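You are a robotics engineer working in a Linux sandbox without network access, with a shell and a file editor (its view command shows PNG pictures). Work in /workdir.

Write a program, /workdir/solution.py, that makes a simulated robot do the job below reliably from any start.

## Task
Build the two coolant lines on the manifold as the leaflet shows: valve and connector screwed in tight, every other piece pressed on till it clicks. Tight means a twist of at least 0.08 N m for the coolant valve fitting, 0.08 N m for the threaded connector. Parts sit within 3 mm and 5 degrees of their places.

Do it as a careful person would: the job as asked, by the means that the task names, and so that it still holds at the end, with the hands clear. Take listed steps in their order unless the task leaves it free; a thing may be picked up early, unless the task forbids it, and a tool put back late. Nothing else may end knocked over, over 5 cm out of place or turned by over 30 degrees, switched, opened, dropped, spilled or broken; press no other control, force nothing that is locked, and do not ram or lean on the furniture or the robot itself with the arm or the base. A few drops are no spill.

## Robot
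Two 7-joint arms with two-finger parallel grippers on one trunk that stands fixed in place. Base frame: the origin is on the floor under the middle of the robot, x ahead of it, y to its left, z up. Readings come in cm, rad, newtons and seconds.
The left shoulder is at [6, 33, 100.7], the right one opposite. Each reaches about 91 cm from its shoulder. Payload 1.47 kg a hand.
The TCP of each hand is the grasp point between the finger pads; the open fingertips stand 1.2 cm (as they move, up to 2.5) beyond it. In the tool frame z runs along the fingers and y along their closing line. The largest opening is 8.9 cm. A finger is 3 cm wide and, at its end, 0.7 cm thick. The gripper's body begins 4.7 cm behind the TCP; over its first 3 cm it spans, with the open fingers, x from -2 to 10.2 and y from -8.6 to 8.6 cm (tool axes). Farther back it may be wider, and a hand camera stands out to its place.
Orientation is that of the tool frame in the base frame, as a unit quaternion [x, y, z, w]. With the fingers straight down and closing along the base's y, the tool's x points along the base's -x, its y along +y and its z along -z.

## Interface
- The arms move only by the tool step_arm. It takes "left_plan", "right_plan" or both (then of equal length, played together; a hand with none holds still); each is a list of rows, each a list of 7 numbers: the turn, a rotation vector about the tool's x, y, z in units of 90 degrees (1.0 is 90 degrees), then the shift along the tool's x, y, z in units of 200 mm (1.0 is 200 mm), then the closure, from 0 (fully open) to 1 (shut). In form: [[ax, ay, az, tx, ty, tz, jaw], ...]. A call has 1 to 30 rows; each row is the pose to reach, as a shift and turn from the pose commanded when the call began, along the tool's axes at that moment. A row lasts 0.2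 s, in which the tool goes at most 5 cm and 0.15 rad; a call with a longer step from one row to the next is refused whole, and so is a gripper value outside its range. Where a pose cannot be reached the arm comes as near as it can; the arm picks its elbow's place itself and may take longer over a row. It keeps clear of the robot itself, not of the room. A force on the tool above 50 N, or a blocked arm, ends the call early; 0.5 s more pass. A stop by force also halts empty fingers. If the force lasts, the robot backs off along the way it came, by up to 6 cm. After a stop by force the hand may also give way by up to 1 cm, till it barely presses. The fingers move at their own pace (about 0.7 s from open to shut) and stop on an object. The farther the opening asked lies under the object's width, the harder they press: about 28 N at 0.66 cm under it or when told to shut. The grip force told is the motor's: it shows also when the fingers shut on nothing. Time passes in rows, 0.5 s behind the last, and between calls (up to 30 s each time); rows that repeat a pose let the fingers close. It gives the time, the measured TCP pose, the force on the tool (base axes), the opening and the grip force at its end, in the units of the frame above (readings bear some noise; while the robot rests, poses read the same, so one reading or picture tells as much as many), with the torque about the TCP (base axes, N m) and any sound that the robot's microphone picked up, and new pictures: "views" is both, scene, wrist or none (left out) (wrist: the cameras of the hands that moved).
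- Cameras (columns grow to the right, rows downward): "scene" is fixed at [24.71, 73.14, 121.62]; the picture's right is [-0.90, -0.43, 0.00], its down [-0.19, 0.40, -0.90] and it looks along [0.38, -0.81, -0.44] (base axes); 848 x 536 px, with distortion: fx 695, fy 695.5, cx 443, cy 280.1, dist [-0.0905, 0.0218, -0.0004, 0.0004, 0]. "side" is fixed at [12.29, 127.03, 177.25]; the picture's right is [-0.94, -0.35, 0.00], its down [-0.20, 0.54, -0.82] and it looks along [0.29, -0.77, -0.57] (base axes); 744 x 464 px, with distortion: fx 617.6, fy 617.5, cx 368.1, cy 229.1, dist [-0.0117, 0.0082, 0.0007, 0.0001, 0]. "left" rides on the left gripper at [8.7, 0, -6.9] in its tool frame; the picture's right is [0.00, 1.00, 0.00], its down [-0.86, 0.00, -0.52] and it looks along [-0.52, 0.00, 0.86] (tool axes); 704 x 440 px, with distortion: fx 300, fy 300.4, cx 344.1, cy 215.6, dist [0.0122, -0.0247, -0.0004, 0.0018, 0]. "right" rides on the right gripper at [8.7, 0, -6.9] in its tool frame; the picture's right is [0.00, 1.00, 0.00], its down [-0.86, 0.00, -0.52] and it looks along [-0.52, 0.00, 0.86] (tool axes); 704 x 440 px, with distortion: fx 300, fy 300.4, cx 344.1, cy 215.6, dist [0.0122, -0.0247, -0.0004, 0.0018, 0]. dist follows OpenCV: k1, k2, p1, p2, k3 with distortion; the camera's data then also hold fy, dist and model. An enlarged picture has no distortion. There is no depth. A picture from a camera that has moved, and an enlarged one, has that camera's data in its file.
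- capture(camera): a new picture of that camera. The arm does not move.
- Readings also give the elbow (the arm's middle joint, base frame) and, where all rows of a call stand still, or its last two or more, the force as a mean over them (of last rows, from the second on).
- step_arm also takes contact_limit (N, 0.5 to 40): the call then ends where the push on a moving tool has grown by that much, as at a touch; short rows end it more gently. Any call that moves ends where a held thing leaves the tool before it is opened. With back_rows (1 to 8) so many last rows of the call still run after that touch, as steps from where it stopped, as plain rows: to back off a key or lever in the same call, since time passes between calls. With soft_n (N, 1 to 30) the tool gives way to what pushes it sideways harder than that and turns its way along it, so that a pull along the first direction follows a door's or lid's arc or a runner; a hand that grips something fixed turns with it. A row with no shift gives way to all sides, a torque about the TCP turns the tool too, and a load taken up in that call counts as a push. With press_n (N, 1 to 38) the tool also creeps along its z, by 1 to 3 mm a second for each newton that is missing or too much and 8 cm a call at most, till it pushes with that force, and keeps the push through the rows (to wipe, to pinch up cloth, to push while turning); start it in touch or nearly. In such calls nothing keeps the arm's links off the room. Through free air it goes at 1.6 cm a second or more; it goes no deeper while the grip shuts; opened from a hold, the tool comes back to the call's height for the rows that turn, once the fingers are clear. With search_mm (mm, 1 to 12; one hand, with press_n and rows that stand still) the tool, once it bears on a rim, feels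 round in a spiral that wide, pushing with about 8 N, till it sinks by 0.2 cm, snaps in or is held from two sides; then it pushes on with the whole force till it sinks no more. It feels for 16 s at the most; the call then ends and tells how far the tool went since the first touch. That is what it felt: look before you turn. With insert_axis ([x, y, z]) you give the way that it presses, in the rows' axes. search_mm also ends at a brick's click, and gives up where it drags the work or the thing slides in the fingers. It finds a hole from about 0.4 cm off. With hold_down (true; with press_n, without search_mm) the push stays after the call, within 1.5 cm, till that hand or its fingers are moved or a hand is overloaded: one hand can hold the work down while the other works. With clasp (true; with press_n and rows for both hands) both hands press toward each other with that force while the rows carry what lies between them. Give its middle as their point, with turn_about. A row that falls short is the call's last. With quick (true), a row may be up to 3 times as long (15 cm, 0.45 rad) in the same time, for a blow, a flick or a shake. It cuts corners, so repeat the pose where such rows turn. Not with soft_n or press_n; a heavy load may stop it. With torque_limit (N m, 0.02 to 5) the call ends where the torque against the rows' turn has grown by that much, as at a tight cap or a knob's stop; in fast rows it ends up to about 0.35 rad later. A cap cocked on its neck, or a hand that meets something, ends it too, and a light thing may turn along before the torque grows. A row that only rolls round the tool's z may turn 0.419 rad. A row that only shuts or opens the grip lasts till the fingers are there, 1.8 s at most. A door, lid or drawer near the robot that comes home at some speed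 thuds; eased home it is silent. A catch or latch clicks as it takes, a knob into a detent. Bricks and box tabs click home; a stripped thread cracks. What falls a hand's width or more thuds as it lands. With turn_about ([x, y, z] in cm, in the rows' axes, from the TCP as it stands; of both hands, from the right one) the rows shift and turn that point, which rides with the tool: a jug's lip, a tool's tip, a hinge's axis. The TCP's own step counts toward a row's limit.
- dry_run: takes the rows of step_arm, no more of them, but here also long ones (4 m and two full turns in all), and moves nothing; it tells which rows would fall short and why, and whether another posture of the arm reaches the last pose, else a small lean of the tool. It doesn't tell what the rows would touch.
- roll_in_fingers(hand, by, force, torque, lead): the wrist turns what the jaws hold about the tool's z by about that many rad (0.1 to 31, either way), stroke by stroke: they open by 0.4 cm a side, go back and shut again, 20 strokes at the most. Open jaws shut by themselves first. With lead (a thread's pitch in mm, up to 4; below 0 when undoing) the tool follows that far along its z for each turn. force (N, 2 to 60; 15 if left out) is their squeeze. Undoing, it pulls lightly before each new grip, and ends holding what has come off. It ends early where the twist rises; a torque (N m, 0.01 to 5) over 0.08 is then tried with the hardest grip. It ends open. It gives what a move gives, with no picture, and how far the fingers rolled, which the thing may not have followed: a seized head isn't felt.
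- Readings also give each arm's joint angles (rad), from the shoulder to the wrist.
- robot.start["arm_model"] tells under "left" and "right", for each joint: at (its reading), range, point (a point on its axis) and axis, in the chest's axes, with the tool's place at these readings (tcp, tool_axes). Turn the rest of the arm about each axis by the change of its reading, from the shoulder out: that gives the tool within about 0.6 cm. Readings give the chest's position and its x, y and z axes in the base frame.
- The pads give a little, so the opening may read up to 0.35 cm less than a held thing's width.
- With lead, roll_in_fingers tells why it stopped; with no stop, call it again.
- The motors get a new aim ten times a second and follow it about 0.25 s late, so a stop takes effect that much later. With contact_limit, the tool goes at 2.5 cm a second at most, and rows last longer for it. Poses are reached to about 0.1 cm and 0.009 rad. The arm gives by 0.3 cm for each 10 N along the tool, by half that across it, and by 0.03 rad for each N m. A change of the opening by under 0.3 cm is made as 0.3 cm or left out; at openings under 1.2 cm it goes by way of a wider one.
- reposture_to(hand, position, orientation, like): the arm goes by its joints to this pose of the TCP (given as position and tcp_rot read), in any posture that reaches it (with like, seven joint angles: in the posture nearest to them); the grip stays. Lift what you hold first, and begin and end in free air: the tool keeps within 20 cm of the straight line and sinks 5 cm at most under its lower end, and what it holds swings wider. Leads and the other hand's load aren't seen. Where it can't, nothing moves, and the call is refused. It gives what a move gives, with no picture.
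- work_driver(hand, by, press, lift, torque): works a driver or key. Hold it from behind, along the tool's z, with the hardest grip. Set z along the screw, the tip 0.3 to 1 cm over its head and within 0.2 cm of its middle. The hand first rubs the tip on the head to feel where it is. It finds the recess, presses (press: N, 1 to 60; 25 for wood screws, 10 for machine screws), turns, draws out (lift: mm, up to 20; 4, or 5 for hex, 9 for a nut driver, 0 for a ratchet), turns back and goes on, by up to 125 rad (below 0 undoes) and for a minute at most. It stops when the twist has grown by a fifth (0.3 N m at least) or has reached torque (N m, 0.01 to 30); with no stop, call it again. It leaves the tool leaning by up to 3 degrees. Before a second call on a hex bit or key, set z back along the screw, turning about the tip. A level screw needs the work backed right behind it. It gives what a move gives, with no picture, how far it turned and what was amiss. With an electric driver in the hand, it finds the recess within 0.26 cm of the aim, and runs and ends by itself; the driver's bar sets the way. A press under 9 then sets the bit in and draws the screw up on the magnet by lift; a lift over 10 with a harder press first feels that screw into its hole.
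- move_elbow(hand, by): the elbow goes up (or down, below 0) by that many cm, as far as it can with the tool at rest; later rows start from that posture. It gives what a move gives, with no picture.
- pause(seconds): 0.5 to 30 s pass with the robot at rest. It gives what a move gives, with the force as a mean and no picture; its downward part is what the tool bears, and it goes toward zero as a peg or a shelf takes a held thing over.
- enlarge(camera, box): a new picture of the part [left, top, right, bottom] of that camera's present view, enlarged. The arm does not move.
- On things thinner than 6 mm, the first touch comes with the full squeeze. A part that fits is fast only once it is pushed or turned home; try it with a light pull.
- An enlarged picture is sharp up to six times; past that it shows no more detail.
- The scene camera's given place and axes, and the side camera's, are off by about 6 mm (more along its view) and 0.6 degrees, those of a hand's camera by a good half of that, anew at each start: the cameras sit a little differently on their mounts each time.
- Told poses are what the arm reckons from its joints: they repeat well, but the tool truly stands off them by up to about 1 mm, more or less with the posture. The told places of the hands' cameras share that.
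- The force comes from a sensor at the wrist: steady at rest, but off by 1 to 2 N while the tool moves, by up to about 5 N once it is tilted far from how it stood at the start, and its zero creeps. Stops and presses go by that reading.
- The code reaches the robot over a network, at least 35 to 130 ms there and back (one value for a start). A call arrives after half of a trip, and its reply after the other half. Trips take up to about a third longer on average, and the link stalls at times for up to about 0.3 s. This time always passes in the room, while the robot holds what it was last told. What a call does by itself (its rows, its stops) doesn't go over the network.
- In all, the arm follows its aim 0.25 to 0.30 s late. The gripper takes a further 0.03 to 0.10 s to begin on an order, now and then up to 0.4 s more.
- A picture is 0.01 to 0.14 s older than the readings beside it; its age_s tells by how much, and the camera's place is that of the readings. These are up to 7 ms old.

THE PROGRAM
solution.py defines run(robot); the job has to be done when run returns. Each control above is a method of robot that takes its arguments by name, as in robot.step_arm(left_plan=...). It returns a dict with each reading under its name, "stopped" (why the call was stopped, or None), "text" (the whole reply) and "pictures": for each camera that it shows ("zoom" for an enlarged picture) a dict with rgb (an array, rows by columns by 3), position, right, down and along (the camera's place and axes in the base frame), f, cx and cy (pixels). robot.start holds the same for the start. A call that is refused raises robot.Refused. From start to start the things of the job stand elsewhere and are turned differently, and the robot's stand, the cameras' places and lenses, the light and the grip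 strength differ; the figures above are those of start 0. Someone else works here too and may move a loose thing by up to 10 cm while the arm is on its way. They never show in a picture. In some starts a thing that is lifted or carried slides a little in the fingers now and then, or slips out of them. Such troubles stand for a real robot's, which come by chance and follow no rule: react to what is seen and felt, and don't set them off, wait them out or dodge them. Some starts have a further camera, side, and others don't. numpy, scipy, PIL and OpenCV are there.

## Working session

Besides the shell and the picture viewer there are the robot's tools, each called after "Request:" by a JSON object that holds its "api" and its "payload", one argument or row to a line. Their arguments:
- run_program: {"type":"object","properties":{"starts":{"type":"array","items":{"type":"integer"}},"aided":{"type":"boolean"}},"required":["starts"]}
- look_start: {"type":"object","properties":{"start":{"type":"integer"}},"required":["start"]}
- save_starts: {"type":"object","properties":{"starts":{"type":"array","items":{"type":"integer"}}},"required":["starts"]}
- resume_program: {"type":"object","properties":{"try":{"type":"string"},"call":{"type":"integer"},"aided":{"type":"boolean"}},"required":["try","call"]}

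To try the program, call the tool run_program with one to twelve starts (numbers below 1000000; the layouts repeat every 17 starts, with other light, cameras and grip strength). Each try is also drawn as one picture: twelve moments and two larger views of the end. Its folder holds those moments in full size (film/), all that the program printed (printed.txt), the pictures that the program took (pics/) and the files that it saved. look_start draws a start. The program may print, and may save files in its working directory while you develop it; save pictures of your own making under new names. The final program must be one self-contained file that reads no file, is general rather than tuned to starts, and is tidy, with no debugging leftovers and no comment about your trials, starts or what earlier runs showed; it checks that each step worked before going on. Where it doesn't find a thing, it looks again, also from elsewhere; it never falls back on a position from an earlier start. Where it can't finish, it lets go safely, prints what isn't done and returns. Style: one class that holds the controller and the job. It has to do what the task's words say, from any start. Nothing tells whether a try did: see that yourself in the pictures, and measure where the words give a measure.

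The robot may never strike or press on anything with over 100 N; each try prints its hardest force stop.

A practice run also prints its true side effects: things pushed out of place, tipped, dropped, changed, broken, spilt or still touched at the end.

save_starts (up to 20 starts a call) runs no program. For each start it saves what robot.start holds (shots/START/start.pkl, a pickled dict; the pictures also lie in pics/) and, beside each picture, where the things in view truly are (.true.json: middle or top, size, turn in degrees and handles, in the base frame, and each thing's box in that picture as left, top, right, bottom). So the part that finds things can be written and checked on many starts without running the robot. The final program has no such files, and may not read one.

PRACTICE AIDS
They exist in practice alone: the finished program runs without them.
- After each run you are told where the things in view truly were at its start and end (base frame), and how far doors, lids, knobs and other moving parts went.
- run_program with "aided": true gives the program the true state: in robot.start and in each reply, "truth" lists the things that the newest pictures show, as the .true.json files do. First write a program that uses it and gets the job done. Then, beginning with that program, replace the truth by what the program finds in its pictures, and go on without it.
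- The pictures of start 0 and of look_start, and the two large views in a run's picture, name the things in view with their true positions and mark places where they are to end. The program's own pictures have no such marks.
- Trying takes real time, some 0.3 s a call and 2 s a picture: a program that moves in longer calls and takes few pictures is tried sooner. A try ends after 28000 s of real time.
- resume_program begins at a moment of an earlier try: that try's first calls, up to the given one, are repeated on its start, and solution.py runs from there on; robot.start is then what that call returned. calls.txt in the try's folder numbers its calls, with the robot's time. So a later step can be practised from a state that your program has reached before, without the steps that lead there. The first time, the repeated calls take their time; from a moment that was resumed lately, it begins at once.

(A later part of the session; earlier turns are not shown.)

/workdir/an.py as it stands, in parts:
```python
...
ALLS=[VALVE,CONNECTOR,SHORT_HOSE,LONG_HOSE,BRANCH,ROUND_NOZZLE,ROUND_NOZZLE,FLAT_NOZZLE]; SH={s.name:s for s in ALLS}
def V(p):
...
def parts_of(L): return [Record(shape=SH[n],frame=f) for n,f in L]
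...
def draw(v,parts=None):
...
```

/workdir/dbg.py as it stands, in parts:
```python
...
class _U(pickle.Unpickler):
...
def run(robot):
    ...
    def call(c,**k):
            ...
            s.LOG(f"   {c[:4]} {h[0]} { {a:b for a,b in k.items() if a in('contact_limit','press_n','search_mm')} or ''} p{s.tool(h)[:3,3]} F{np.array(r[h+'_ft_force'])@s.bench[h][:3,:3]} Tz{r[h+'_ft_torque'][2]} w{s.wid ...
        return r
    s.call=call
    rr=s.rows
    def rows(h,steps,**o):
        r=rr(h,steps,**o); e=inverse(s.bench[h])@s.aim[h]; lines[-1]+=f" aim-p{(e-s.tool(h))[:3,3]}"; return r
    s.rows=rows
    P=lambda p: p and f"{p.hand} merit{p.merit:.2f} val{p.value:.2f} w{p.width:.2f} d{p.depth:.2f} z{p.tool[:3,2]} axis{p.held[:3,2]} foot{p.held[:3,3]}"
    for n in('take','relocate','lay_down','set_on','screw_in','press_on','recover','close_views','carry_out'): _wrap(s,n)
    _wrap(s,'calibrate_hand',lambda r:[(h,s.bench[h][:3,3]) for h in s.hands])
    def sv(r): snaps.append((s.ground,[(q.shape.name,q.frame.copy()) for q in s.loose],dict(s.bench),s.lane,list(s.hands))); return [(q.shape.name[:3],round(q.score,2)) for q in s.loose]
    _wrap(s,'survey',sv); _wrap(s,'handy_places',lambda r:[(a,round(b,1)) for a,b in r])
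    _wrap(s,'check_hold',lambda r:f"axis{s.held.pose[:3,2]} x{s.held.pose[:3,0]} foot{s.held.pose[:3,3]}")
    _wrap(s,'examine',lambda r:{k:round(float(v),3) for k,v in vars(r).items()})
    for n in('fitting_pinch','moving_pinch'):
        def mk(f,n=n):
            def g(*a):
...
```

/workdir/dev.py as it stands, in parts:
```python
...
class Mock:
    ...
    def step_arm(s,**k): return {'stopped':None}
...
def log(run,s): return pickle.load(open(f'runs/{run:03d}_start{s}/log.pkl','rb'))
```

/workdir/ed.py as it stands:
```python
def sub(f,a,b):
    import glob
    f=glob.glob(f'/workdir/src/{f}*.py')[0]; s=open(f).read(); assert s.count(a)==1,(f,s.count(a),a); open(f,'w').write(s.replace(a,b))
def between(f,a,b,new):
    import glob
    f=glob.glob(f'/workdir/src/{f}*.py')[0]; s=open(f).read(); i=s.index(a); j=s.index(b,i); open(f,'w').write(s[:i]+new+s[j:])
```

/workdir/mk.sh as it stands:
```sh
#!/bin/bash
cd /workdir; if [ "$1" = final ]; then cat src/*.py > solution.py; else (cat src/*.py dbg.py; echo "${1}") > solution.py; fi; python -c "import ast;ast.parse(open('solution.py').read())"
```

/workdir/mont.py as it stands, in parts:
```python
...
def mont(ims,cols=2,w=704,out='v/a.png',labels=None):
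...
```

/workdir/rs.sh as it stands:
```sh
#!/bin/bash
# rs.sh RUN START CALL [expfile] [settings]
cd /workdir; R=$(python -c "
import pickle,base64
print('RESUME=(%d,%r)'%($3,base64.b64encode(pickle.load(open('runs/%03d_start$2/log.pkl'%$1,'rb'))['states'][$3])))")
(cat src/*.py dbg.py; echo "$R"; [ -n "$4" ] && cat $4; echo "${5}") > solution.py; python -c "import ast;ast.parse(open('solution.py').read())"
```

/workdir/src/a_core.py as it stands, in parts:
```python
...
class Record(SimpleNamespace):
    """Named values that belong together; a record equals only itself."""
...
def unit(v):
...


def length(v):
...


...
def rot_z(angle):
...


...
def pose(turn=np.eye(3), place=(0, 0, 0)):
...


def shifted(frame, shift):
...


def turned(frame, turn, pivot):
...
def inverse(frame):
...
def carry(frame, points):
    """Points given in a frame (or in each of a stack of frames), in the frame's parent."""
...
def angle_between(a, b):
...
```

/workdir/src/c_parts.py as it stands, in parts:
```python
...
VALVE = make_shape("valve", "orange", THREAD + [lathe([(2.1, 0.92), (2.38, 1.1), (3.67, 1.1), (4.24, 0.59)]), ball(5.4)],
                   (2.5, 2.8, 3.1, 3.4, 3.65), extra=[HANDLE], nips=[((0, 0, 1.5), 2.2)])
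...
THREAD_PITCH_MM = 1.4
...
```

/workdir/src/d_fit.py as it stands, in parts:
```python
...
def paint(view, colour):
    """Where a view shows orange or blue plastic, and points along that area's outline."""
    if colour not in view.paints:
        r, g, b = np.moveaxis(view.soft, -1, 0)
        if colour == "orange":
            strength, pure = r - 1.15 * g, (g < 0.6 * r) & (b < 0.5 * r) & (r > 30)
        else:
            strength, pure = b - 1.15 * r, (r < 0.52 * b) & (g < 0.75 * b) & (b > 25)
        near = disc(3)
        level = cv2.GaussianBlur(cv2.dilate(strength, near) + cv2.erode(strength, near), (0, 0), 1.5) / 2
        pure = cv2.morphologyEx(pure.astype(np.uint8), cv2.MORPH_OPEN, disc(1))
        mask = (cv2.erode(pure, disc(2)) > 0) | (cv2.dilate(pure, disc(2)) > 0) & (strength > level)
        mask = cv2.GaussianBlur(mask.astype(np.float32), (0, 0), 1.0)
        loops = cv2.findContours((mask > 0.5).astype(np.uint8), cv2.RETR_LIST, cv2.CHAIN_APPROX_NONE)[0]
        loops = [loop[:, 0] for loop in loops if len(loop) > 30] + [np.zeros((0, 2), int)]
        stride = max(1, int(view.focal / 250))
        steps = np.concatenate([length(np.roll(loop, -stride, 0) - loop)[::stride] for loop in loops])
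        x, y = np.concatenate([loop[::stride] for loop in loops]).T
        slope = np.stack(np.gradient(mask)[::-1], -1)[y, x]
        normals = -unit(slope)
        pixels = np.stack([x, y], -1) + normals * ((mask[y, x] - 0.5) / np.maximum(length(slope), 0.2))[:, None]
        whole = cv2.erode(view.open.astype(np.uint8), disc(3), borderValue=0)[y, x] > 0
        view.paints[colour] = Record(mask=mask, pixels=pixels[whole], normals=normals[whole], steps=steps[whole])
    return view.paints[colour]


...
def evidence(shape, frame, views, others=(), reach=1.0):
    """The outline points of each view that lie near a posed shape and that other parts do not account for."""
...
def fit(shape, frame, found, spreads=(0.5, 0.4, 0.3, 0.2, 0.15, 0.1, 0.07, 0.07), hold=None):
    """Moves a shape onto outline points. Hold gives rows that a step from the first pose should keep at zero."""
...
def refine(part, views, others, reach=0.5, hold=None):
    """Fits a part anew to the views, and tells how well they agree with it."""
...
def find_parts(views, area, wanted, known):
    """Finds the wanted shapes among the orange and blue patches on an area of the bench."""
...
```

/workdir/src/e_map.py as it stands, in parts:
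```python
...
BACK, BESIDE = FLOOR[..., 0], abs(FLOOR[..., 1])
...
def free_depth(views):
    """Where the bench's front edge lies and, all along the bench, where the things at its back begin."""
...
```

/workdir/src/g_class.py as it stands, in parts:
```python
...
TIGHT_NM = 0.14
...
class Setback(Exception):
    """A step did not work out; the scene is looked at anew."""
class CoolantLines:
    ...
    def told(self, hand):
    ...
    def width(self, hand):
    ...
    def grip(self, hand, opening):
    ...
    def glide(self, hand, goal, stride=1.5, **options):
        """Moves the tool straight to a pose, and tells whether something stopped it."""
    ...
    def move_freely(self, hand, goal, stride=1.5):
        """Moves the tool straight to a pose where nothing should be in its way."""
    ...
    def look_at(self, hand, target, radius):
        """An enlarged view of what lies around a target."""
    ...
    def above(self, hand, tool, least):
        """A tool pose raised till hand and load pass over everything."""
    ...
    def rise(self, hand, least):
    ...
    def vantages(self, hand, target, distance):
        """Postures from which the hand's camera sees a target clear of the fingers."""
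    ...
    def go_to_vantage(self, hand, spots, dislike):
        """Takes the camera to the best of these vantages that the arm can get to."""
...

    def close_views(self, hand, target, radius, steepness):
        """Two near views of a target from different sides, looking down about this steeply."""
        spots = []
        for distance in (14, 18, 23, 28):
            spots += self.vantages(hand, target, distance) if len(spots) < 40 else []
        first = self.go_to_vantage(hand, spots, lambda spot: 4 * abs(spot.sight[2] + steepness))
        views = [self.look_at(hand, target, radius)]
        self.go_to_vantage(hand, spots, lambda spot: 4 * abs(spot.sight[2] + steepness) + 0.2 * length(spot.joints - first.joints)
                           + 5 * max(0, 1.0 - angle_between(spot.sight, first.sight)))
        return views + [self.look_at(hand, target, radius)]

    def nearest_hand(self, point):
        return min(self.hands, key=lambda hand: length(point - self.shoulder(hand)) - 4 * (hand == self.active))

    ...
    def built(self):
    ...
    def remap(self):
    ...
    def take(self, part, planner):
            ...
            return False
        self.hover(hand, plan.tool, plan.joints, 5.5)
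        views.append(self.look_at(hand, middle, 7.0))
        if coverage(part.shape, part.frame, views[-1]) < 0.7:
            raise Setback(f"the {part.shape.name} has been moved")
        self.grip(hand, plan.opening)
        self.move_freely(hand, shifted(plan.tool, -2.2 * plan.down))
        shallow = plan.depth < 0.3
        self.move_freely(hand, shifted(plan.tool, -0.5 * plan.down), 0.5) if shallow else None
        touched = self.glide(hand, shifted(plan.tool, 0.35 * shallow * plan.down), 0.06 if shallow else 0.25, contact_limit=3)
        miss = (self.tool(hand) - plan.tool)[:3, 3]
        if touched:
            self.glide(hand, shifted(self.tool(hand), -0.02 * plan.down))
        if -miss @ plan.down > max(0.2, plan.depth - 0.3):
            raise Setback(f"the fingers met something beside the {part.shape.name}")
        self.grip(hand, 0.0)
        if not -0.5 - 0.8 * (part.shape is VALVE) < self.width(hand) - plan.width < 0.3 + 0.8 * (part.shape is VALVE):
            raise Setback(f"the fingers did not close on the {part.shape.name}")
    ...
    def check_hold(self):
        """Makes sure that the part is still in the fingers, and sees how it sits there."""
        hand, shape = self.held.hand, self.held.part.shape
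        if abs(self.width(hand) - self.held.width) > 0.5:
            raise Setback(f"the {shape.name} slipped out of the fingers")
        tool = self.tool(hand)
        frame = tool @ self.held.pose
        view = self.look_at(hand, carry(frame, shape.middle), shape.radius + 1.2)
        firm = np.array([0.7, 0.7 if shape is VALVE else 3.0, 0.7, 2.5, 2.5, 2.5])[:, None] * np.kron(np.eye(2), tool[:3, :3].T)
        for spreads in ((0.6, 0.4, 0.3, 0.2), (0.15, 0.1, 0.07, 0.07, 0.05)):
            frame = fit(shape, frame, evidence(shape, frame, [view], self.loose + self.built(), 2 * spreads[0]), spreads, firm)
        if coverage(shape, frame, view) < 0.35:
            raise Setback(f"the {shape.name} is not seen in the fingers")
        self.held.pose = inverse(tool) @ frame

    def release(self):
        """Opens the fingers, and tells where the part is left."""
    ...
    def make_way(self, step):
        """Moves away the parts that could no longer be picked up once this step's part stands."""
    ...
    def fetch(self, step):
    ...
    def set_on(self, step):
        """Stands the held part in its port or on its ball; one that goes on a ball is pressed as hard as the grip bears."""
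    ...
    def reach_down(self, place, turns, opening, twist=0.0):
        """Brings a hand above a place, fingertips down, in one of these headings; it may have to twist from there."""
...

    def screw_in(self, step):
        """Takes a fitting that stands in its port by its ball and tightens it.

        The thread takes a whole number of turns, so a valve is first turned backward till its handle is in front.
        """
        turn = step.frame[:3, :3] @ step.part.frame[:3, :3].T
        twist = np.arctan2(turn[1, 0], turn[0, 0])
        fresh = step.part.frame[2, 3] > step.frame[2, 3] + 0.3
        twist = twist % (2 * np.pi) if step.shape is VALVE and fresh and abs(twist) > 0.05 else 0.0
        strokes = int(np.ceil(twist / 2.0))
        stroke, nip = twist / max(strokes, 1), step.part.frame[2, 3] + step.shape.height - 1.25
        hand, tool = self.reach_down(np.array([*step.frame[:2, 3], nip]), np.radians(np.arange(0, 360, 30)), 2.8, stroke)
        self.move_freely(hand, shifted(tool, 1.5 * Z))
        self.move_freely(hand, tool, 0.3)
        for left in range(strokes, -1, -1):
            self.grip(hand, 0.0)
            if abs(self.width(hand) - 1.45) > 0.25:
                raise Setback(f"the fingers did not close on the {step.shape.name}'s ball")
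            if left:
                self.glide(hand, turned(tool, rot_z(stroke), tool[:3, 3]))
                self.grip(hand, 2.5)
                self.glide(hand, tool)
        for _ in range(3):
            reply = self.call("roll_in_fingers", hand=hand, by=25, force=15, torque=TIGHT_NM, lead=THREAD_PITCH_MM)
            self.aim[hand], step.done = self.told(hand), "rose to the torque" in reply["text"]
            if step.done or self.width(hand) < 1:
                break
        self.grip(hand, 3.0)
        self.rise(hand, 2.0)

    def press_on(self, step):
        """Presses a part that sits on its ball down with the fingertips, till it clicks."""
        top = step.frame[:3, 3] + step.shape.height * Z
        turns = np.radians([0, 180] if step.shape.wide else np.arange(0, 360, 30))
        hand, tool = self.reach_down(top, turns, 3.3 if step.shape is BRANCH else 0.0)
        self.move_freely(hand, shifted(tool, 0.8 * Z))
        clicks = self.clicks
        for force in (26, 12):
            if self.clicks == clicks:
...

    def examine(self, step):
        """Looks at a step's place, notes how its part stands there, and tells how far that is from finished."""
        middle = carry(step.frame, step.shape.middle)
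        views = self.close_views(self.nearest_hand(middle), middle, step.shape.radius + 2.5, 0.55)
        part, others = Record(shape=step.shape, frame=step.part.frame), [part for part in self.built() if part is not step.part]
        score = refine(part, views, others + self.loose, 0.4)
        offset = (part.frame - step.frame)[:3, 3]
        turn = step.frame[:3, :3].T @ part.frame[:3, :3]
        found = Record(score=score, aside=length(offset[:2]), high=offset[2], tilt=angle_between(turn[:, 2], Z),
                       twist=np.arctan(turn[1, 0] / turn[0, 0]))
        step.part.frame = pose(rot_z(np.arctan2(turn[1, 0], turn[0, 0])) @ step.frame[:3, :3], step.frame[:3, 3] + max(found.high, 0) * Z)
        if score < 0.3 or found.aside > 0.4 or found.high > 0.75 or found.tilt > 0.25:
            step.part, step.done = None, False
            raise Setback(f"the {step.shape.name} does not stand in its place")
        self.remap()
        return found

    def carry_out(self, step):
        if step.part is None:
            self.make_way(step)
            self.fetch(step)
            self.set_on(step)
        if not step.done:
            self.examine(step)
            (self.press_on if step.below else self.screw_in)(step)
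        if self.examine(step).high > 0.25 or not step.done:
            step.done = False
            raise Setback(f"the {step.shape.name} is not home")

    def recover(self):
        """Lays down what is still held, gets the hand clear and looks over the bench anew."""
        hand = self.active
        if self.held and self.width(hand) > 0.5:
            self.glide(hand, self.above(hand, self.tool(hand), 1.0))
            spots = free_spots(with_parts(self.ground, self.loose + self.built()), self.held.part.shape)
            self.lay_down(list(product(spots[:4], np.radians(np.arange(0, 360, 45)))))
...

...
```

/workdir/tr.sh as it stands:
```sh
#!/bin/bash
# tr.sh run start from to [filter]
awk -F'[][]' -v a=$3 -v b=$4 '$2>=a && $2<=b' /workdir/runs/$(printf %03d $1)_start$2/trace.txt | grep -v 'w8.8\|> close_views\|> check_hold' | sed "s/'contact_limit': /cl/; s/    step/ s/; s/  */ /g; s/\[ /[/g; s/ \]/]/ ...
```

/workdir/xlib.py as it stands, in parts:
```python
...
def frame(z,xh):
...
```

```bash
cd /workdir && cat > t12.py <<'E'
from an import *
run,s=int(sys.argv[1]),int(sys.argv[2])
P=log(run,s)['pics']; ims=[]
for i in eval(sys.argv[3]):
    p=P[i]; v=V(p); sh=SH[p['held'][0]]; fr=p['tool']@p['held'][1]
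    im=draw(v,[Record(shape=sh,frame=fr)])
    im[~v.open]=im[~v.open]//2+np.uint8([0,60,0])
    for seen in evidence(sh,fr,[v],parts_of(p['parts']),1.2):
        for x,y in seen.pixels: cv2.circle(im,(int(x),int(y)),2,(0,255,255),-1)
    ims.append(im)
mont(ims,3,640)
E
python t12.py 24 2 '[35,36,48,49,57,58]'
```

```text
(no output)
```

View /workdir/v/a.png

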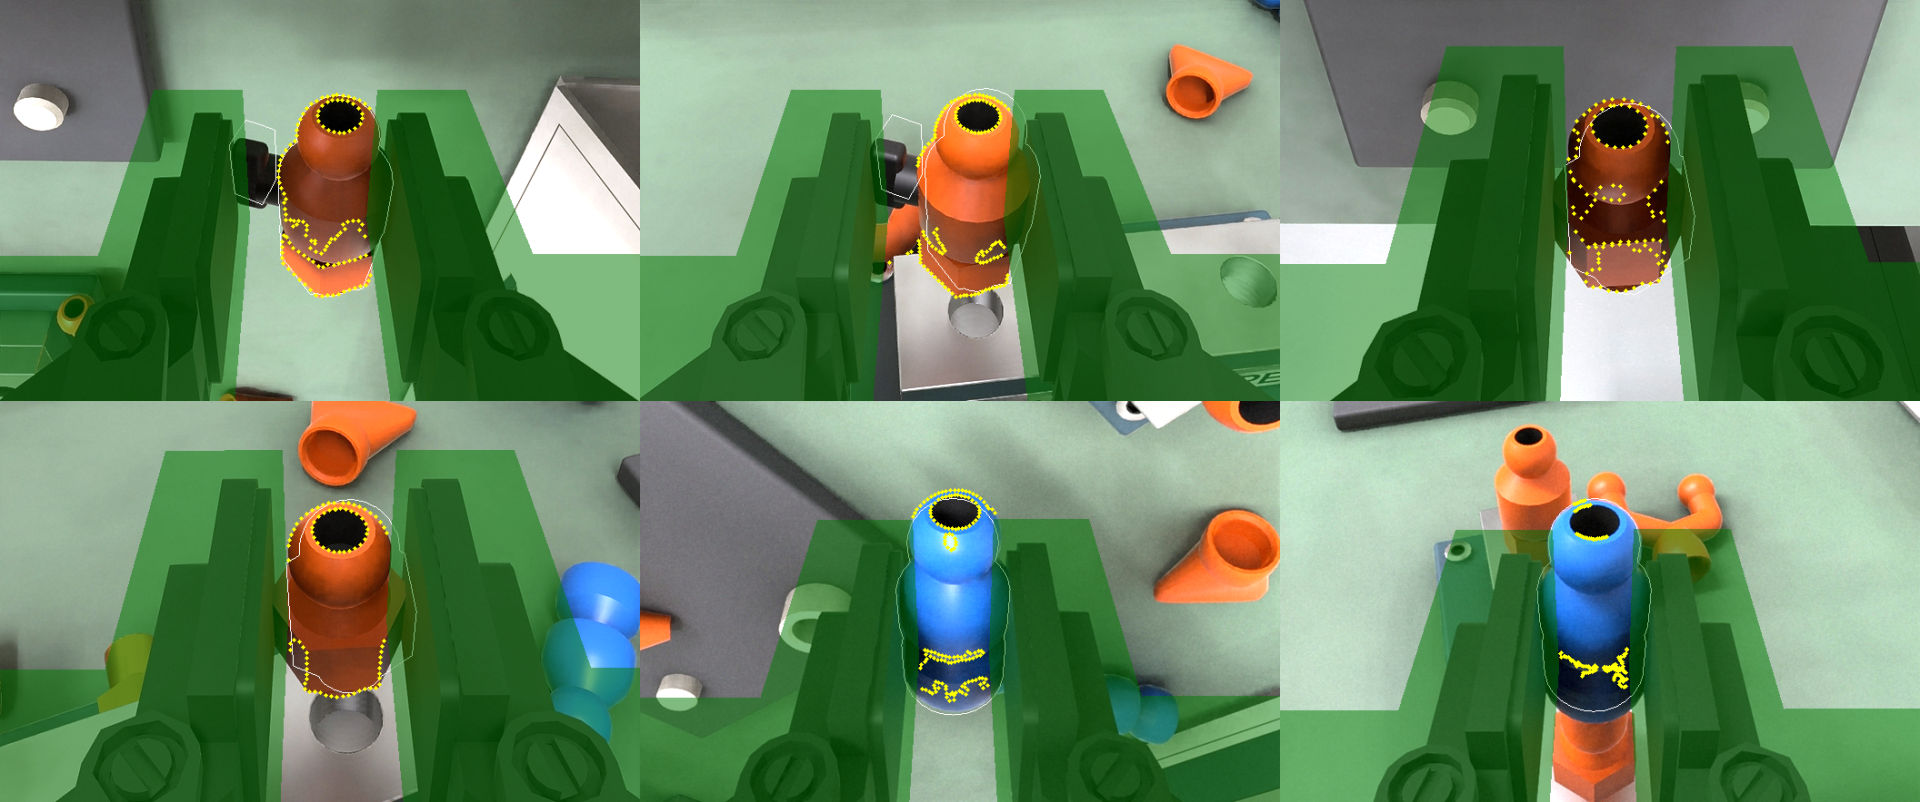

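```bash
cd /workdir && cat > t13.py <<'E'
from an import *
P=log(24,2)['pics']
for i,col in((57,0.49),(58,0.49),(48,0.53),(35,0.5)):
    v=V(P[i]); H,W=v.open.shape; x=int(W*col)
    print(i,H,W,' '.join(f"{y}:{tuple(int(c) for c in v.soft[y,x])}".replace(' ','') for y in range(int(H*.45),int(H*.84),9)))
E
python t13.py
```

```text
57 442 704 198:(42,83,156) 207:(110,141,210) 216:(90,133,210) 225:(69,117,199) 234:(57,108,192) 243:(47,98,180) 252:(37,85,160) 261:(34,74,139) 270:(40,67,115) 279:(50,69,108) 288:(33,44,71) 297:(28,42,70) 306:(23,39,71) 315:(40,54,83) 324:(41,54,81) 333:(52,66,94) 342:(91,104,107) 351:(90,103,90) 360:(94,109,96) 369:(96,110,97)
58 442 704 198:(14,48,91) 207:(17,41,75) 216:(27,54,97) 225:(29,64,118) 234:(28,70,133) 243:(24,66,128) 252:(20,61,117) 261:(20,58,111) 270:(16,45,87) 279:(13,28,51) 288:(16,27,41) 297:(26,36,46) 306:(12,19,32) 315:(10,18,31) 324:(15,23,37) 333:(14,24,36) 342:(17,26,39) 351:(27,39,54) 360:(97,44,23) 369:(100,43,21)
48 442 704 198:(84,37,18) 207:(88,51,44) 216:(96,61,55) 225:(82,43,34) 234:(52,22,13) 243:(52,22,12) 252:(47,20,11) 261:(42,13,3) 270:(96,57,48) 279:(99,58,48) 288:(102,60,50) 297:(105,61,49) 306:(111,63,51) 315:(84,39,25) 324:(146,146,149) 333:(144,145,148) 342:(144,145,147) 351:(143,145,147) 360:(144,145,148) 369:(143,146,149)
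35 442 704 198:(82,42,32) 207:(80,38,25) 216:(77,35,21) 225:(78,35,19) 234:(77,34,16) 243:(78,41,29) 252:(82,46,35) 261:(87,49,38) 270:(97,56,44) 279:(101,61,50) 288:(63,37,31) 297:(118,61,44) 306:(157,74,45) 315:(172,81,44) 324:(176,82,45) 333:(111,131,113) 342:(112,132,114) 351:(112,131,114) 360:(112,131,114) 369:(110,130,113)
```

```bash
cd /workdir && cat > e7.py <<'E'
import numpy as np
def run(robot):
    def go(rz=0,z=0,w=0.0,n=6,tag='',**k):
        rows=[[0,0,rz*i/n/(np.pi/2),0,0,z*i/n/20,1-w/8.9] for i in list(range(1,n+1))+[n,n]]
        r=robot.step_arm(left_plan=rows,views='both',**k)
        t=[x for x in r.get('truth',[]) if 'valve' in x['name']] if isinstance(r.get('truth'),list) else r.get('truth')
        t=t[0] if t else {}
        print(tag,'p',r['left_position'],'F',r['left_ft_force'],'T',r['left_ft_torque'],'w',r['left_gripper_width'],r['stopped'] and r['stopped'][:50],{k:t.get(k) for k in('centre','yaw','tilt')})
    go(w=2.8,n=1,tag='open'); go(n=1,tag='shut')
    go(rz=-0.15,tag='ccw.15'); go(rz=-0.3,tag='ccw.45')
    go(w=2.5,n=1,tag='open'); go(rz=0.45,w=2.5,tag='back'); go(n=1,tag='shut')
    go(z=-0.1,tag='lift.1'); go(z=-0.1,tag='lift.2')
    go(rz=-0.15,tag='ccw.15'); go(rz=-0.6,tag='ccw.75')
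    go(z=0.2,tag='down'); go(w=2.5,n=1,tag='open')
E
cp e7.py solution.py
```

```text
(no output)
```

Request:
{"api": "resume_program", "payload": {
  "try": "024_start2",
  "call": 117,
  "aided": true
}}

```text
start 2: the program ran to its end; ended at 212 s after 13 calls; force stops 0; side effects: none; picture: runs/025_start2/film.png
truly, at the start (base frame, cm): coolant valve fitting middle [74.0, 21.5, 72.9], turned -178.0 degrees; threaded connector middle [56.1, -3.8, 73.0], turned -156.0 degrees; short hose piece middle [62.5, -9.6, 73.0], turned -134.0 degrees; two-way branch middle [67.1, 5.6, 73.2], turned -179.0 degrees; round nozzle middle [50.4, -7.4, 72.8], turned -168.0 degrees; round nozzle middle [60.7, -21.9, 73.8], turned 33.0 degrees; long hose piece middle [74.2, -14.6, 73.0], turned -159.0 degrees; flat nozzle middle [71.9, -7.4, 72.8], turned 49.0 degrees; knurled chuck nut middle [58.2, 36.7, 74.3], turned -90.0 degrees; hose board middle [62.0, 22.7, 73.0], turned -90.0 degrees; depth stop middle [64.8, 36.7, 74.5], turned -90.0 degrees; chuck parts board middle [64.0, 36.7, 73.2], turned -90.0 degrees; long steel blank middle [70.6, 36.7, 77.2], turned -90.0 degrees; hose board middle [60.0, -20.5, 73.0], turned -93.0 degrees
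truly, at the end (base frame, cm): coolant valve fitting middle [61.8, 4.3, 77.8], turned -153.0 degrees; threaded connector middle [56.1, -3.8, 73.0], turned -156.0 degrees; short hose piece middle [62.5, -9.6, 73.0], turned -134.0 degrees; two-way branch middle [67.1, 5.6, 73.2], turned -179.0 degrees; round nozzle middle [50.4, -7.4, 72.8], turned -168.0 degrees; round nozzle middle [60.7, -21.9, 73.8], turned 33.0 degrees; long hose piece middle [74.2, -14.6, 73.0], turned -159.0 degrees; flat nozzle middle [71.9, -7.4, 72.8], turned 49.0 degrees; hose board middle [62.0, 22.7, 73.0], turned -90.0 degrees; coolant line leaflet middle [86.9, -1.7, 86.7], turned -92.0 degrees; hose board middle [60.0, -20.5, 73.0], turned -93.0 degrees; depth stop middle [64.8, 36.7, 74.5], turned -90.0 degrees; knurled chuck nut middle [58.2, 36.7, 74.3], turned -90.0 degrees; chuck parts board middle [64.0, 36.7, 73.2], turned -90.0 degrees; long steel blank middle [70.6, 36.7, 77.2], turned -90.0 degrees; spares box middle [62.0, -37.8, 74.2], turned 4.0 degrees
open p [62.05, 3.87, 81.85] F [-0.2, -0.4, -0.1] T [0.06, -0.04, 0.0] w 2.77 None {'centre': [62.2, 4.3, 77.8], 'yaw': 160.0, 'tilt': 0}
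shut p [61.95, 3.82, 81.84] F [-2.4, -0.9, 0.4] T [0.04, 0.09, -0.01] w 1.49 None {'centre': [62.2, 4.3, 77.8], 'yaw': 160.0, 'tilt': 0}
ccw.15 p [61.92, 3.83, 81.84] F [-2.8, -1.1, 0.2] T [0.04, 0.02, -0.17] w 1.45 None {'centre': [62.2, 4.3, 77.8], 'yaw': 163.0, 'tilt': 0}
ccw.45 p [61.94, 3.75, 81.84] F [-2.7, -1.4, 0.2] T [0.05, 0.02, -0.12] w 1.49 None {'centre': [62.2, 4.3, 77.8], 'yaw': 162.0, 'tilt': 0}
open p [61.99, 3.83, 81.85] F [0.1, -0.1, -0.2] T [0.01, 0.0, 0.0] w 2.51 None {'centre': [62.2, 4.3, 77.8], 'yaw': 162.0, 'tilt': 0}
back p [62.0, 3.81, 81.9] F [0.0, -0.3, 0.0] T [0.06, 0.0, 0.0] w 2.51 None {'centre': [62.2, 4.3, 77.8], 'yaw': 162.0, 'tilt': 0}
shut p [61.97, 3.75, 81.79] F [-2.1, -1.5, 0.3] T [0.04, 0.11, -0.07] w 1.49 None {'centre': [62.2, 4.3, 77.8], 'yaw': 162.0, 'tilt': 0}
lift.1 p [61.97, 3.76, 81.79] F [-1.6, -2.0, -0.1] T [-0.01, 0.08, -0.05] w 1.49 None {'centre': [62.2, 4.3, 77.8], 'yaw': 162.0, 'tilt': 0}
lift.2 p [62.04, 3.84, 82.03] F [-0.5, -0.7, -0.2] T [0.04, 0.04, 0.0] w 1.49 None {'centre': [62.2, 4.4, 78.1], 'yaw': 163.0, 'tilt': 0}
ccw.15 p [62.03, 3.83, 82.02] F [-0.2, -0.4, 0.1] T [0.06, -0.01, 0.0] w 1.49 None {'centre': [62.2, 4.4, 78.0], 'yaw': 171.0, 'tilt': 0}
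ccw.75 p [62.03, 3.86, 82.06] F [0.0, -0.7, -0.4] T [0.11, -0.01, 0.0] w 1.49 None {'centre': [61.9, 4.4, 78.1], 'yaw': -154.0, 'tilt': 2}
down p [62.03, 3.82, 81.87] F [0.1, -0.3, 0.4] T [0.05, -0.01, 0.01] w 1.49 None {'centre': [61.8, 4.3, 77.9], 'yaw': -155.0, 'tilt': 2}
open p [62.03, 3.82, 81.87] F [0.2, -0.3, -0.1] T [0.05, 0.02, 0.0] w 2.51 None {'centre': [61.8, 4.3, 77.8], 'yaw': -153.0, 'tilt': 0}
```

```bash
cd /workdir
python - <<'E'
from ed import *
sub('d',"""            strength, pure = r - 1.15 * g, (g < 0.6 * r) & (b < 0.5 * r) & (r > 30)""","""            strength, pure = r - 1.15 * g, (g < 0.63 * r) & (b < 0.55 * r) & (g - b < 0.45 * (r - b)) & (r > 25)""")
sub('d',"""(r < 0.52 * b) & (g < 0.75 * b) & (b > 25)""","""(r < 0.62 * b) & (g - r < 0.54 * (b - r)) & (b > 20)""")
sub('g',"""        self.held.pose = inverse(tool) @ frame

""","""        ends = np.outer([0, shape.height], Z)
        if length(carry(frame, ends) - carry(tool @ self.held.pose, ends)).max() > 0.25:
            self.held.pose = inverse(tool) @ frame

""")
between('g',"    def close_views(","    def nearest_hand",'''    def close_views(self, hand, target, radius, steepness, toward=None):
        """Two near views of a target from different sides, looking down about this steeply and about this way."""
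        def dislike(spot):
            return 4 * abs(spot.sight[2] + steepness) + (0 if toward is None else 4 * (1 - unit(spot.sight[:2]) @ toward[:2]))

        spots = []
        for distance in (14, 18, 23, 28):
            spots += self.vantages(hand, target, distance) if len(spots) < 40 else []
        first = self.go_to_vantage(hand, spots, dislike)
        views = [self.look_at(hand, target, radius)]
        self.go_to_vantage(hand, spots, lambda spot: dislike(spot) + 0.2 * length(spot.joints - first.joints)
                           + 5 * max(0, 1.0 - angle_between(spot.sight, first.sight)))
        return views + [self.look_at(hand, target, radius)]

''')
between('g',"    def screw_in(","    def press_on",'''    def pinch_ball(self, step, twist=0.0):
        """Takes a fitting that stands in its port by its ball, from above."""
        place = step.part.frame[:3, 3] + (step.shape.height - 1.25) * Z
        hand, tool = self.reach_down(place, np.radians(np.arange(0, 360, 30)), 2.8, twist)
        self.move_freely(hand, shifted(tool, 1.5 * Z))
        self.move_freely(hand, tool, 0.3)
        self.grip(hand, 0.0)
        if abs(self.width(hand) - 1.45) > 0.25:
            raise Setback(f"the fingers did not close on the {step.shape.name}'s ball")
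        return hand, tool

    def turn_in_port(self, step, twist):
        """Lifts a fitting just off its thread, turns it and sets it down again."""
        hand, tool = self.pinch_ball(step, twist)
        self.glide(hand, shifted(tool, 0.27 * Z), 0.1)
        tool = turned(tool, rot_z(twist), tool[:3, 3])
        self.glide(hand, shifted(tool, 0.27 * Z))
        self.glide(hand, shifted(tool, -0.2 * Z), 0.08, contact_limit=4)
        self.grip(hand, 2.8)
        self.rise(hand, 2.0)
        step.part.frame = step.part.frame @ pose(rot_z(twist))

    def screw_in(self, step):
        hand, _ = self.pinch_ball(step)
        for _ in range(3):
            reply = self.call("roll_in_fingers", hand=hand, by=25, force=15, torque=TIGHT_NM, lead=THREAD_PITCH_MM)
            self.aim[hand], step.done = self.told(hand), "rose to the torque" in reply["text"]
            if step.done or self.width(hand) < 1:
                break
        self.grip(hand, 3.0)
        self.rise(hand, 2.0)
        step.part.frame[2, 3] = step.frame[2, 3]

''')
between('g',"    def examine(","    def recover",'''    def examine(self, step):
        """Looks at a step's place, notes how its part stands there, and tells how far that is from finished."""
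        middle, facing = carry(step.frame, step.shape.middle), step.part.frame[:3, 1] if step.shape is VALVE else None
        views = self.close_views(self.nearest_hand(middle), middle, step.shape.radius + 2.5, 0.55, facing)
        part, others = Record(shape=step.shape, frame=step.part.frame), [part for part in self.built() if part is not step.part]
        score = refine(part, views, others + self.loose, 0.4)
        offset = (part.frame - step.frame)[:3, 3]
        turn = step.frame[:3, :3].T @ part.frame[:3, :3]
        found = Record(score=score, aside=length(offset[:2]), high=offset[2], tilt=angle_between(turn[:, 2], Z),
                       twist=np.arctan2(turn[1, 0], turn[0, 0]))
        if score < 0.3 or found.aside > 0.4 or found.high > 0.75 or found.tilt > 0.25:
            step.part, step.done = None, False
            raise Setback(f"the {step.shape.name} does not stand in its place")
        step.part.frame = step.frame @ pose(rot_z(found.twist), max(found.high, 0) * Z)
        self.remap()
        return found

    def carry_out(self, step):
        if step.part is None:
            self.make_way(step)
            self.fetch(step)
            self.set_on(step)
        if not step.done:
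            found = self.examine(step)
            # The thread takes whole turns, so the valve's handle ends where it points when the thread begins.
            for _ in range(5 if step.shape is VALVE and found.high > 0.3 else 0):
                if abs(found.twist) > 0.04:
                    self.turn_in_port(step, np.clip(-found.twist, -2, 2))
                    found = self.examine(step)
            (self.press_on if step.below else self.screw_in)(step)
        if self.examine(step).high > 0.25 or not step.done:
            step.done = False
            raise Setback(f"the {step.shape.name} is not home")

''')
sub('g',"        self.move_freely(hand, shifted(plan.tool, -0.5 * plan.down), 0.5) if shallow else None\n","        if shallow:\n            self.move_freely(hand, shifted(plan.tool, -0.5 * plan.down), 0.5)\n")
s=open('dbg.py').read().replace("'screw_in',","'screw_in','turn_in_port',"); open('dbg.py','w').write(s)
E
cat > t14.py <<'E'
from an import *
# survey regression on a logged run
for a in sys.argv[1:]:
    run,s=map(int,a.split(':')); L=log(run,s); P=[p for p in L['pics'] if p['tag']=='survey'][:18]; views=[V(p) for p in P]
    t=time.time(); front,back=free_depth(views)
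    F=find_parts(views,(BACK>front-2)&(BACK<back+1)&(BESIDE<48),ALLS,[])
    print(a,[(q.shape.name[:3],round(q.score,2)) for q in F],round(time.time()-t,1))
E
python t14.py 24:2; python t12.py 24 2 '[35,36,48,49,57,58]'; ./mk.sh 'TRIES=1'
```

```text
24:2 [('bra', 0.9), ('fla', 0.92), ('rou', 0.96), ('val', 0.82), ('rou', 0.93), ('con', 0.88), ('lon', 0.81), ('sho', 0.83)] 5.3
```

View /workdir/v/a.png

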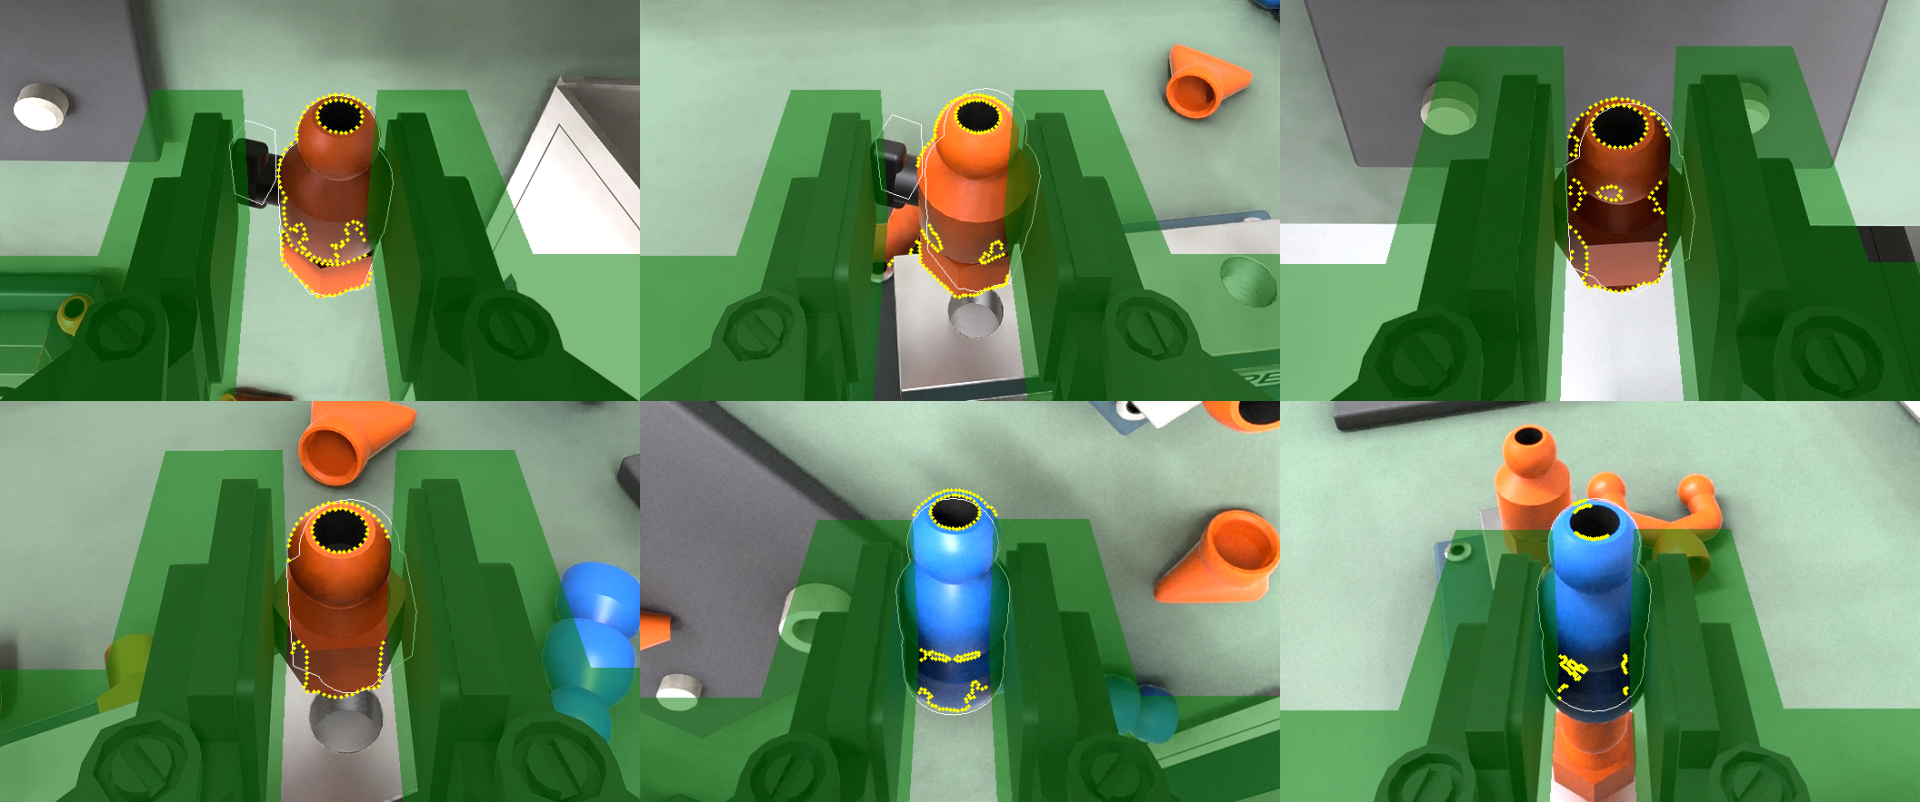

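```bash
cd /workdir && python - <<'E'
from ed import *
sub('g',"""        for spreads in ((0.6, 0.4, 0.3, 0.2), (0.15, 0.1, 0.07, 0.07, 0.05)):
            frame = fit(shape, frame, evidence(shape, frame, [view], self.loose + self.built(), 2 * spreads[0]), spreads, firm)""",
"""        alike = [other for other in self.loose + self.built() if other.shape.colour == shape.colour]
        for spreads in ((0.6, 0.4, 0.3, 0.2), (0.15, 0.1, 0.07, 0.07, 0.05)):
            frame = fit(shape, frame, evidence(shape, frame, [view], alike, 2 * spreads[0]), spreads, firm)""")
E
./mk.sh 'TRIES=1'
```

```text
(no output)
```

Request:
{"api": "run_program", "payload": {
  "starts": [2,0]
}}

```text
start 2: the program ran to its end; ended at 580 s after 269 calls; force stops 0; side effects: none; picture: runs/026_start2/film.png
truly, at the start (base frame, cm): coolant valve fitting middle [74.0, 21.5, 72.9], turned -178.0 degrees; threaded connector middle [56.1, -3.8, 73.0], turned -156.0 degrees; short hose piece middle [62.5, -9.6, 73.0], turned -134.0 degrees; two-way branch middle [67.1, 5.6, 73.2], turned -179.0 degrees; round nozzle middle [50.4, -7.4, 72.8], turned -168.0 degrees; round nozzle middle [60.7, -21.9, 73.8], turned 33.0 degrees; long hose piece middle [74.2, -14.6, 73.0], turned -159.0 degrees; flat nozzle middle [71.9, -7.4, 72.8], turned 49.0 degrees; knurled chuck nut middle [58.2, 36.7, 74.3], turned -90.0 degrees; hose board middle [62.0, 22.7, 73.0], turned -90.0 degrees; depth stop middle [64.8, 36.7, 74.5], turned -90.0 degrees; chuck parts board middle [64.0, 36.7, 73.2], turned -90.0 degrees; long steel blank middle [70.6, 36.7, 77.2], turned -90.0 degrees; hose board middle [60.0, -20.5, 73.0], turned -93.0 degrees
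truly, at the end (base frame, cm): coolant valve fitting middle [61.5, 4.0, 77.4], turned -114.0 degrees; threaded connector middle [62.0, -3.4, 76.5], turned 77.0 degrees; short hose piece middle [62.0, -3.4, 79.5], turned 101.0 degrees; two-way branch middle [67.1, 5.6, 73.2], turned -179.0 degrees; round nozzle middle [50.4, -7.4, 72.8], turned -168.0 degrees; round nozzle middle [60.7, -21.9, 73.8], turned 33.0 degrees; long hose piece middle [74.2, -14.6, 73.0], turned -159.0 degrees; flat nozzle middle [71.9, -7.4, 72.8], turned 49.0 degrees; knurled chuck nut middle [58.2, 36.7, 74.3], turned -90.0 degrees; spares box middle [62.0, -37.8, 74.2], turned 4.0 degrees; hose board middle [60.0, -20.5, 73.0], turned -93.0 degrees; depth stop middle [64.8, 36.7, 74.5], turned -90.0 degrees; hose board middle [62.0, 22.7, 73.0], turned -90.0 degrees; chuck parts board middle [64.0, 36.7, 73.2], turned -90.0 degrees; spares box middle [63.0, -46.8, 74.2], turned -3.0 degrees; long steel blank middle [70.6, 36.7, 77.2], turned -90.0 degrees
[267] Setback: the short hose is not home.
[269] Not done: short hose, branch, round nozzle, round nozzle, long hose, flat nozzle
calls 269 clock 580 cpu 33

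start 0: the program ran to its end; ended at 129 s after 83 calls; force stops 0; side effects: none; picture: runs/026_start0/film.png
truly, at the start (base frame, cm): coolant valve fitting middle [52.1, 17.0, 72.9], turned -149.0 degrees; threaded connector middle [61.8, -3.1, 73.0], turned 103.0 degrees; short hose piece middle [60.2, -6.9, 73.0], turned 15.0 degrees; two-way branch middle [63.4, 23.3, 73.9], turned 179.0 degrees; round nozzle middle [68.2, 15.7, 72.8], turned -95.0 degrees; round nozzle middle [60.0, 14.8, 72.8], turned 27.0 degrees; long hose piece middle [74.7, 11.9, 73.0], turned 12.0 degrees; flat nozzle middle [54.9, 10.9, 72.8], turned -21.0 degrees; hose board middle [62.0, -17.3, 73.0], turned -90.0 degrees; hose board middle [64.1, 27.7, 73.0], turned -92.0 degrees; knurled chuck nut middle [58.2, 41.7, 74.3], turned -90.0 degrees; spares box middle [62.0, -32.8, 74.2], turned 4.0 degrees; depth stop middle [64.8, 41.7, 74.5], turned -90.0 degrees; chuck parts board middle [64.0, 41.7, 73.2], turned -90.0 degrees; long steel blank middle [70.6, 41.7, 77.2], turned -90.0 degrees; spares box middle [63.0, -41.8, 74.2], turned -3.0 degrees
truly, at the end (base frame, cm): coolant valve fitting middle [52.1, 17.0, 72.9], turned -149.0 degrees; threaded connector middle [61.8, -3.1, 73.0], turned 103.0 degrees; short hose piece middle [60.2, -6.9, 73.0], turned 15.0 degrees; two-way branch middle [63.4, 23.3, 73.9], turned 179.0 degrees; round nozzle middle [68.2, 15.7, 72.8], turned -95.0 degrees; round nozzle middle [60.0, 14.8, 72.8], turned 27.0 degrees; long hose piece middle [74.7, 11.9, 73.0], turned 12.0 degrees; flat nozzle middle [54.9, 10.9, 72.8], turned -21.0 degrees; knurled chuck nut middle [58.2, 41.7, 74.3], turned -90.0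 degrees; spares box middle [62.0, -32.8, 74.2], turned 4.0 degrees; spares box middle [63.0, -41.8, 74.2], turned -3.0 degrees; depth stop middle [64.8, 41.7, 74.5], turned -90.0 degrees; hose board middle [64.1, 27.7, 73.0], turned -92.0 degrees; chuck parts board middle [64.0, 41.7, 73.2], turned -90.0 degrees; hose board middle [62.0, -17.3, 73.0], turned -90.0 degrees; door middle [-5.0, -52.2, 99.9], turned to 0.0 degrees (shut 0.0, open 100.0)
truly, parts that move: door turns from 0 (shut) to 100 (open) degrees: 0 at the start, 0 to 0 on the way, 0 at the end
[81] Setback: the arm cannot get above the place.
[83] Not done: valve, connector, short hose, branch, round nozzle, round nozzle, long hose, flat nozzle
calls 83 clock 129 cpu 25
```

```bash
cd /workdir; cat > tt.sh <<'E'
#!/bin/bash
/workdir/tr.sh $1 $2 $3 $4 "${5:-.}" 400 | grep -v '{cl8}.*aim' | sed 's/aim-p.*//; s/stopped in row [0-9]* ([a-z]* hand): //; s/np.float64//g; s/array//g' | cut -c1-${6:-200}
E
chmod +x tt.sh; ./tt.sh 26 2 100 170 'examine|turn_in|roll'; ./tt.sh 26 2 228 270;  ./tt.sh 26 0 70 90; python an.py 26 2
```

```text
[104] > examine valve
[111] < examine valve {'score': 0.603, 'aside': 0.048, 'high': 0.489, 'tilt': 0.019, 'twist': -1.944} cpu0.6
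[111] > turn_in_port valve
[122] > examine valve
[130] < examine valve {'score': 0.5, 'aside': 0.034, 'high': 0.53, 'tilt': 0.005, 'twist': 0.011} cpu0.5
[136] roll l p[-0.02 3.48 9.39] F[0. -0.2 -0.1] Tz0.0 w2.24 g0.0 fingers rolled: 18.675 strokes: 7 
[137] roll l p[0. 3.48 9.38] F[0. -0.2 -0.4] Tz0.01 w2.24 g0.0 fingers rolled: 0.541 strokes: 2 stopped: the twist at the wrist rose to the torque asked for 
[139] > examine valve
[148] < examine valve {'score': 0.547, 'aside': 0.09, 'high': 0.06, 'tilt': 0.004, 'twist': -0.314} cpu0.7
[228] s r p[0.73 -10.09 8.35] F[0.2 0.1 0.1] Tz-0.01 w3.2 g0.1 
[230] s r {cl3} p[0.77 -10.11 2.84] F[-0. -0.1 0.2] Tz0.0 w3.2 g0.0 
[231] s r p[0.77 -10.11 2.83] F[0.1 0.2 0.2] Tz-0.01 w2.01 g27.7 
[234] < check_hold axis[0.99 0. -0.15] x[0.03 -0.99 0.17] foot[-1.42 0. 1.92] cpu0.0
[234] > set_on short hose
[240] < check_hold axis[0.99 0. -0.15] x[0.03 -0.99 0.17] foot[-1.42 0. 1.92] cpu0.1
[243] s r {cl4} p[-1.72 -3.45 7.57] F[-1.5 -0.19 0.] Tz-0.1 w2.01 g28.1 TOUCH 
[244] s r {'press_n': 8, 'search_mm': 4} p[-1.84 -3.49 7.2] F[0.3 0.5 0.9] Tz-0.1 w2.01 g28.0 the right tool went since the first touch: [-0.07, -0.01, -0.2] it sank and bears again, or is held from t
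[245] s r {cl22} p[-1.81 -3.49 7.16] F[-0.7 0.6 7.3] Tz-0.11 w2.01 g27.9 
[246] s r p[-1.81 -3.49 7.18] F[0.1 0.4 -0.1] Tz-0.08 w2.87 g0.0 
[247] > examine short hose
[255] < examine short hose {'score': 0.651, 'aside': 0.079, 'high': 0.218, 'tilt': 0.004, 'twist': 2.758} cpu0.4
[255] > press_on short hose
[257] s r p[0.02 -3.58 15.15] F[-0.1 0.3 0.1] Tz-0.01 w0.0 g22.4 
[259] s r {cl26} p[0.38 -3.39 12.18] F[-1. -1. 18.2] Tz-0.01 w0.0 g22.0 
[260] s r {cl12} p[0.37 -3.39 12.18] F[-0.9 -0.9 18.2] Tz-0.01 w0.0 g22.1 
[261] s r p[0.03 -3.6 13.64] F[0.2 0.1 0.1] Tz0.0 w0.0 g22.4 
[262] > examine short hose
[267] < examine short hose {'score': 0.632, 'aside': 0.079, 'high': 0.045, 'tilt': 0.004, 'twist': 2.792} cpu0.3
[267] !! Setback: the short hose is not home.
[269] !! Not done: short hose, branch, round nozzle, round nozzle, long hose, flat nozzle
[74] < survey [('bra', 0.92), ('fla', 0.91), ('rou', 0.95), ('val', 0.78), ('rou', 0.92), ('con', 0.84), ('lon', 0.87), ('sho', 0.84)] cpu16.5
[74] > carry_out valve
[74] > take valve
[74] fitting_pinch right merit2.33 val3.14 w3.15 d0.47 z[-0. -0. -1.] axis[1. 0. -0.04] foot[-3.71 0.47 1.56]
[81] fitting_pinch right merit2.77 val3.72 w3.22 d0.65 z[0.09 -0.15 -0.98] axis[0.98 0. -0.17] foot[-3.25 0.51 2.31]
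[81] !! Setback: the arm cannot get above the place.
[83] !! Not done: valve, connector, short hose, branch, round nozzle, round nozzle, long hose, flat nozzle
32:c82:close_ 33:c84:close_ 34:c87:take 35:c94:check_ 36:c99:check_ 37:c108:close_ 38:c111:close_ 39:c126:close_ 40:c130:close_ 41:c143:close_ 42:c148:close_ 43:c151:close_ 44:c153:close_ 45:c155:take 46:c162:check_ 47:c171:close_ 48:c173:close_ 49:c175:take 50:c182:check_ 51:c189:check_ 52:c198:close_ 53:c201:close_ 54:c213:close_ 55:c216:close_ 56:c221:close_ 57:c224:close_ 58:c227:take 59:c234:check_ 60:c240:check_ 61:c252:close_ 62:c255:close_ 63:c265:close_ 64:c267:close_
```

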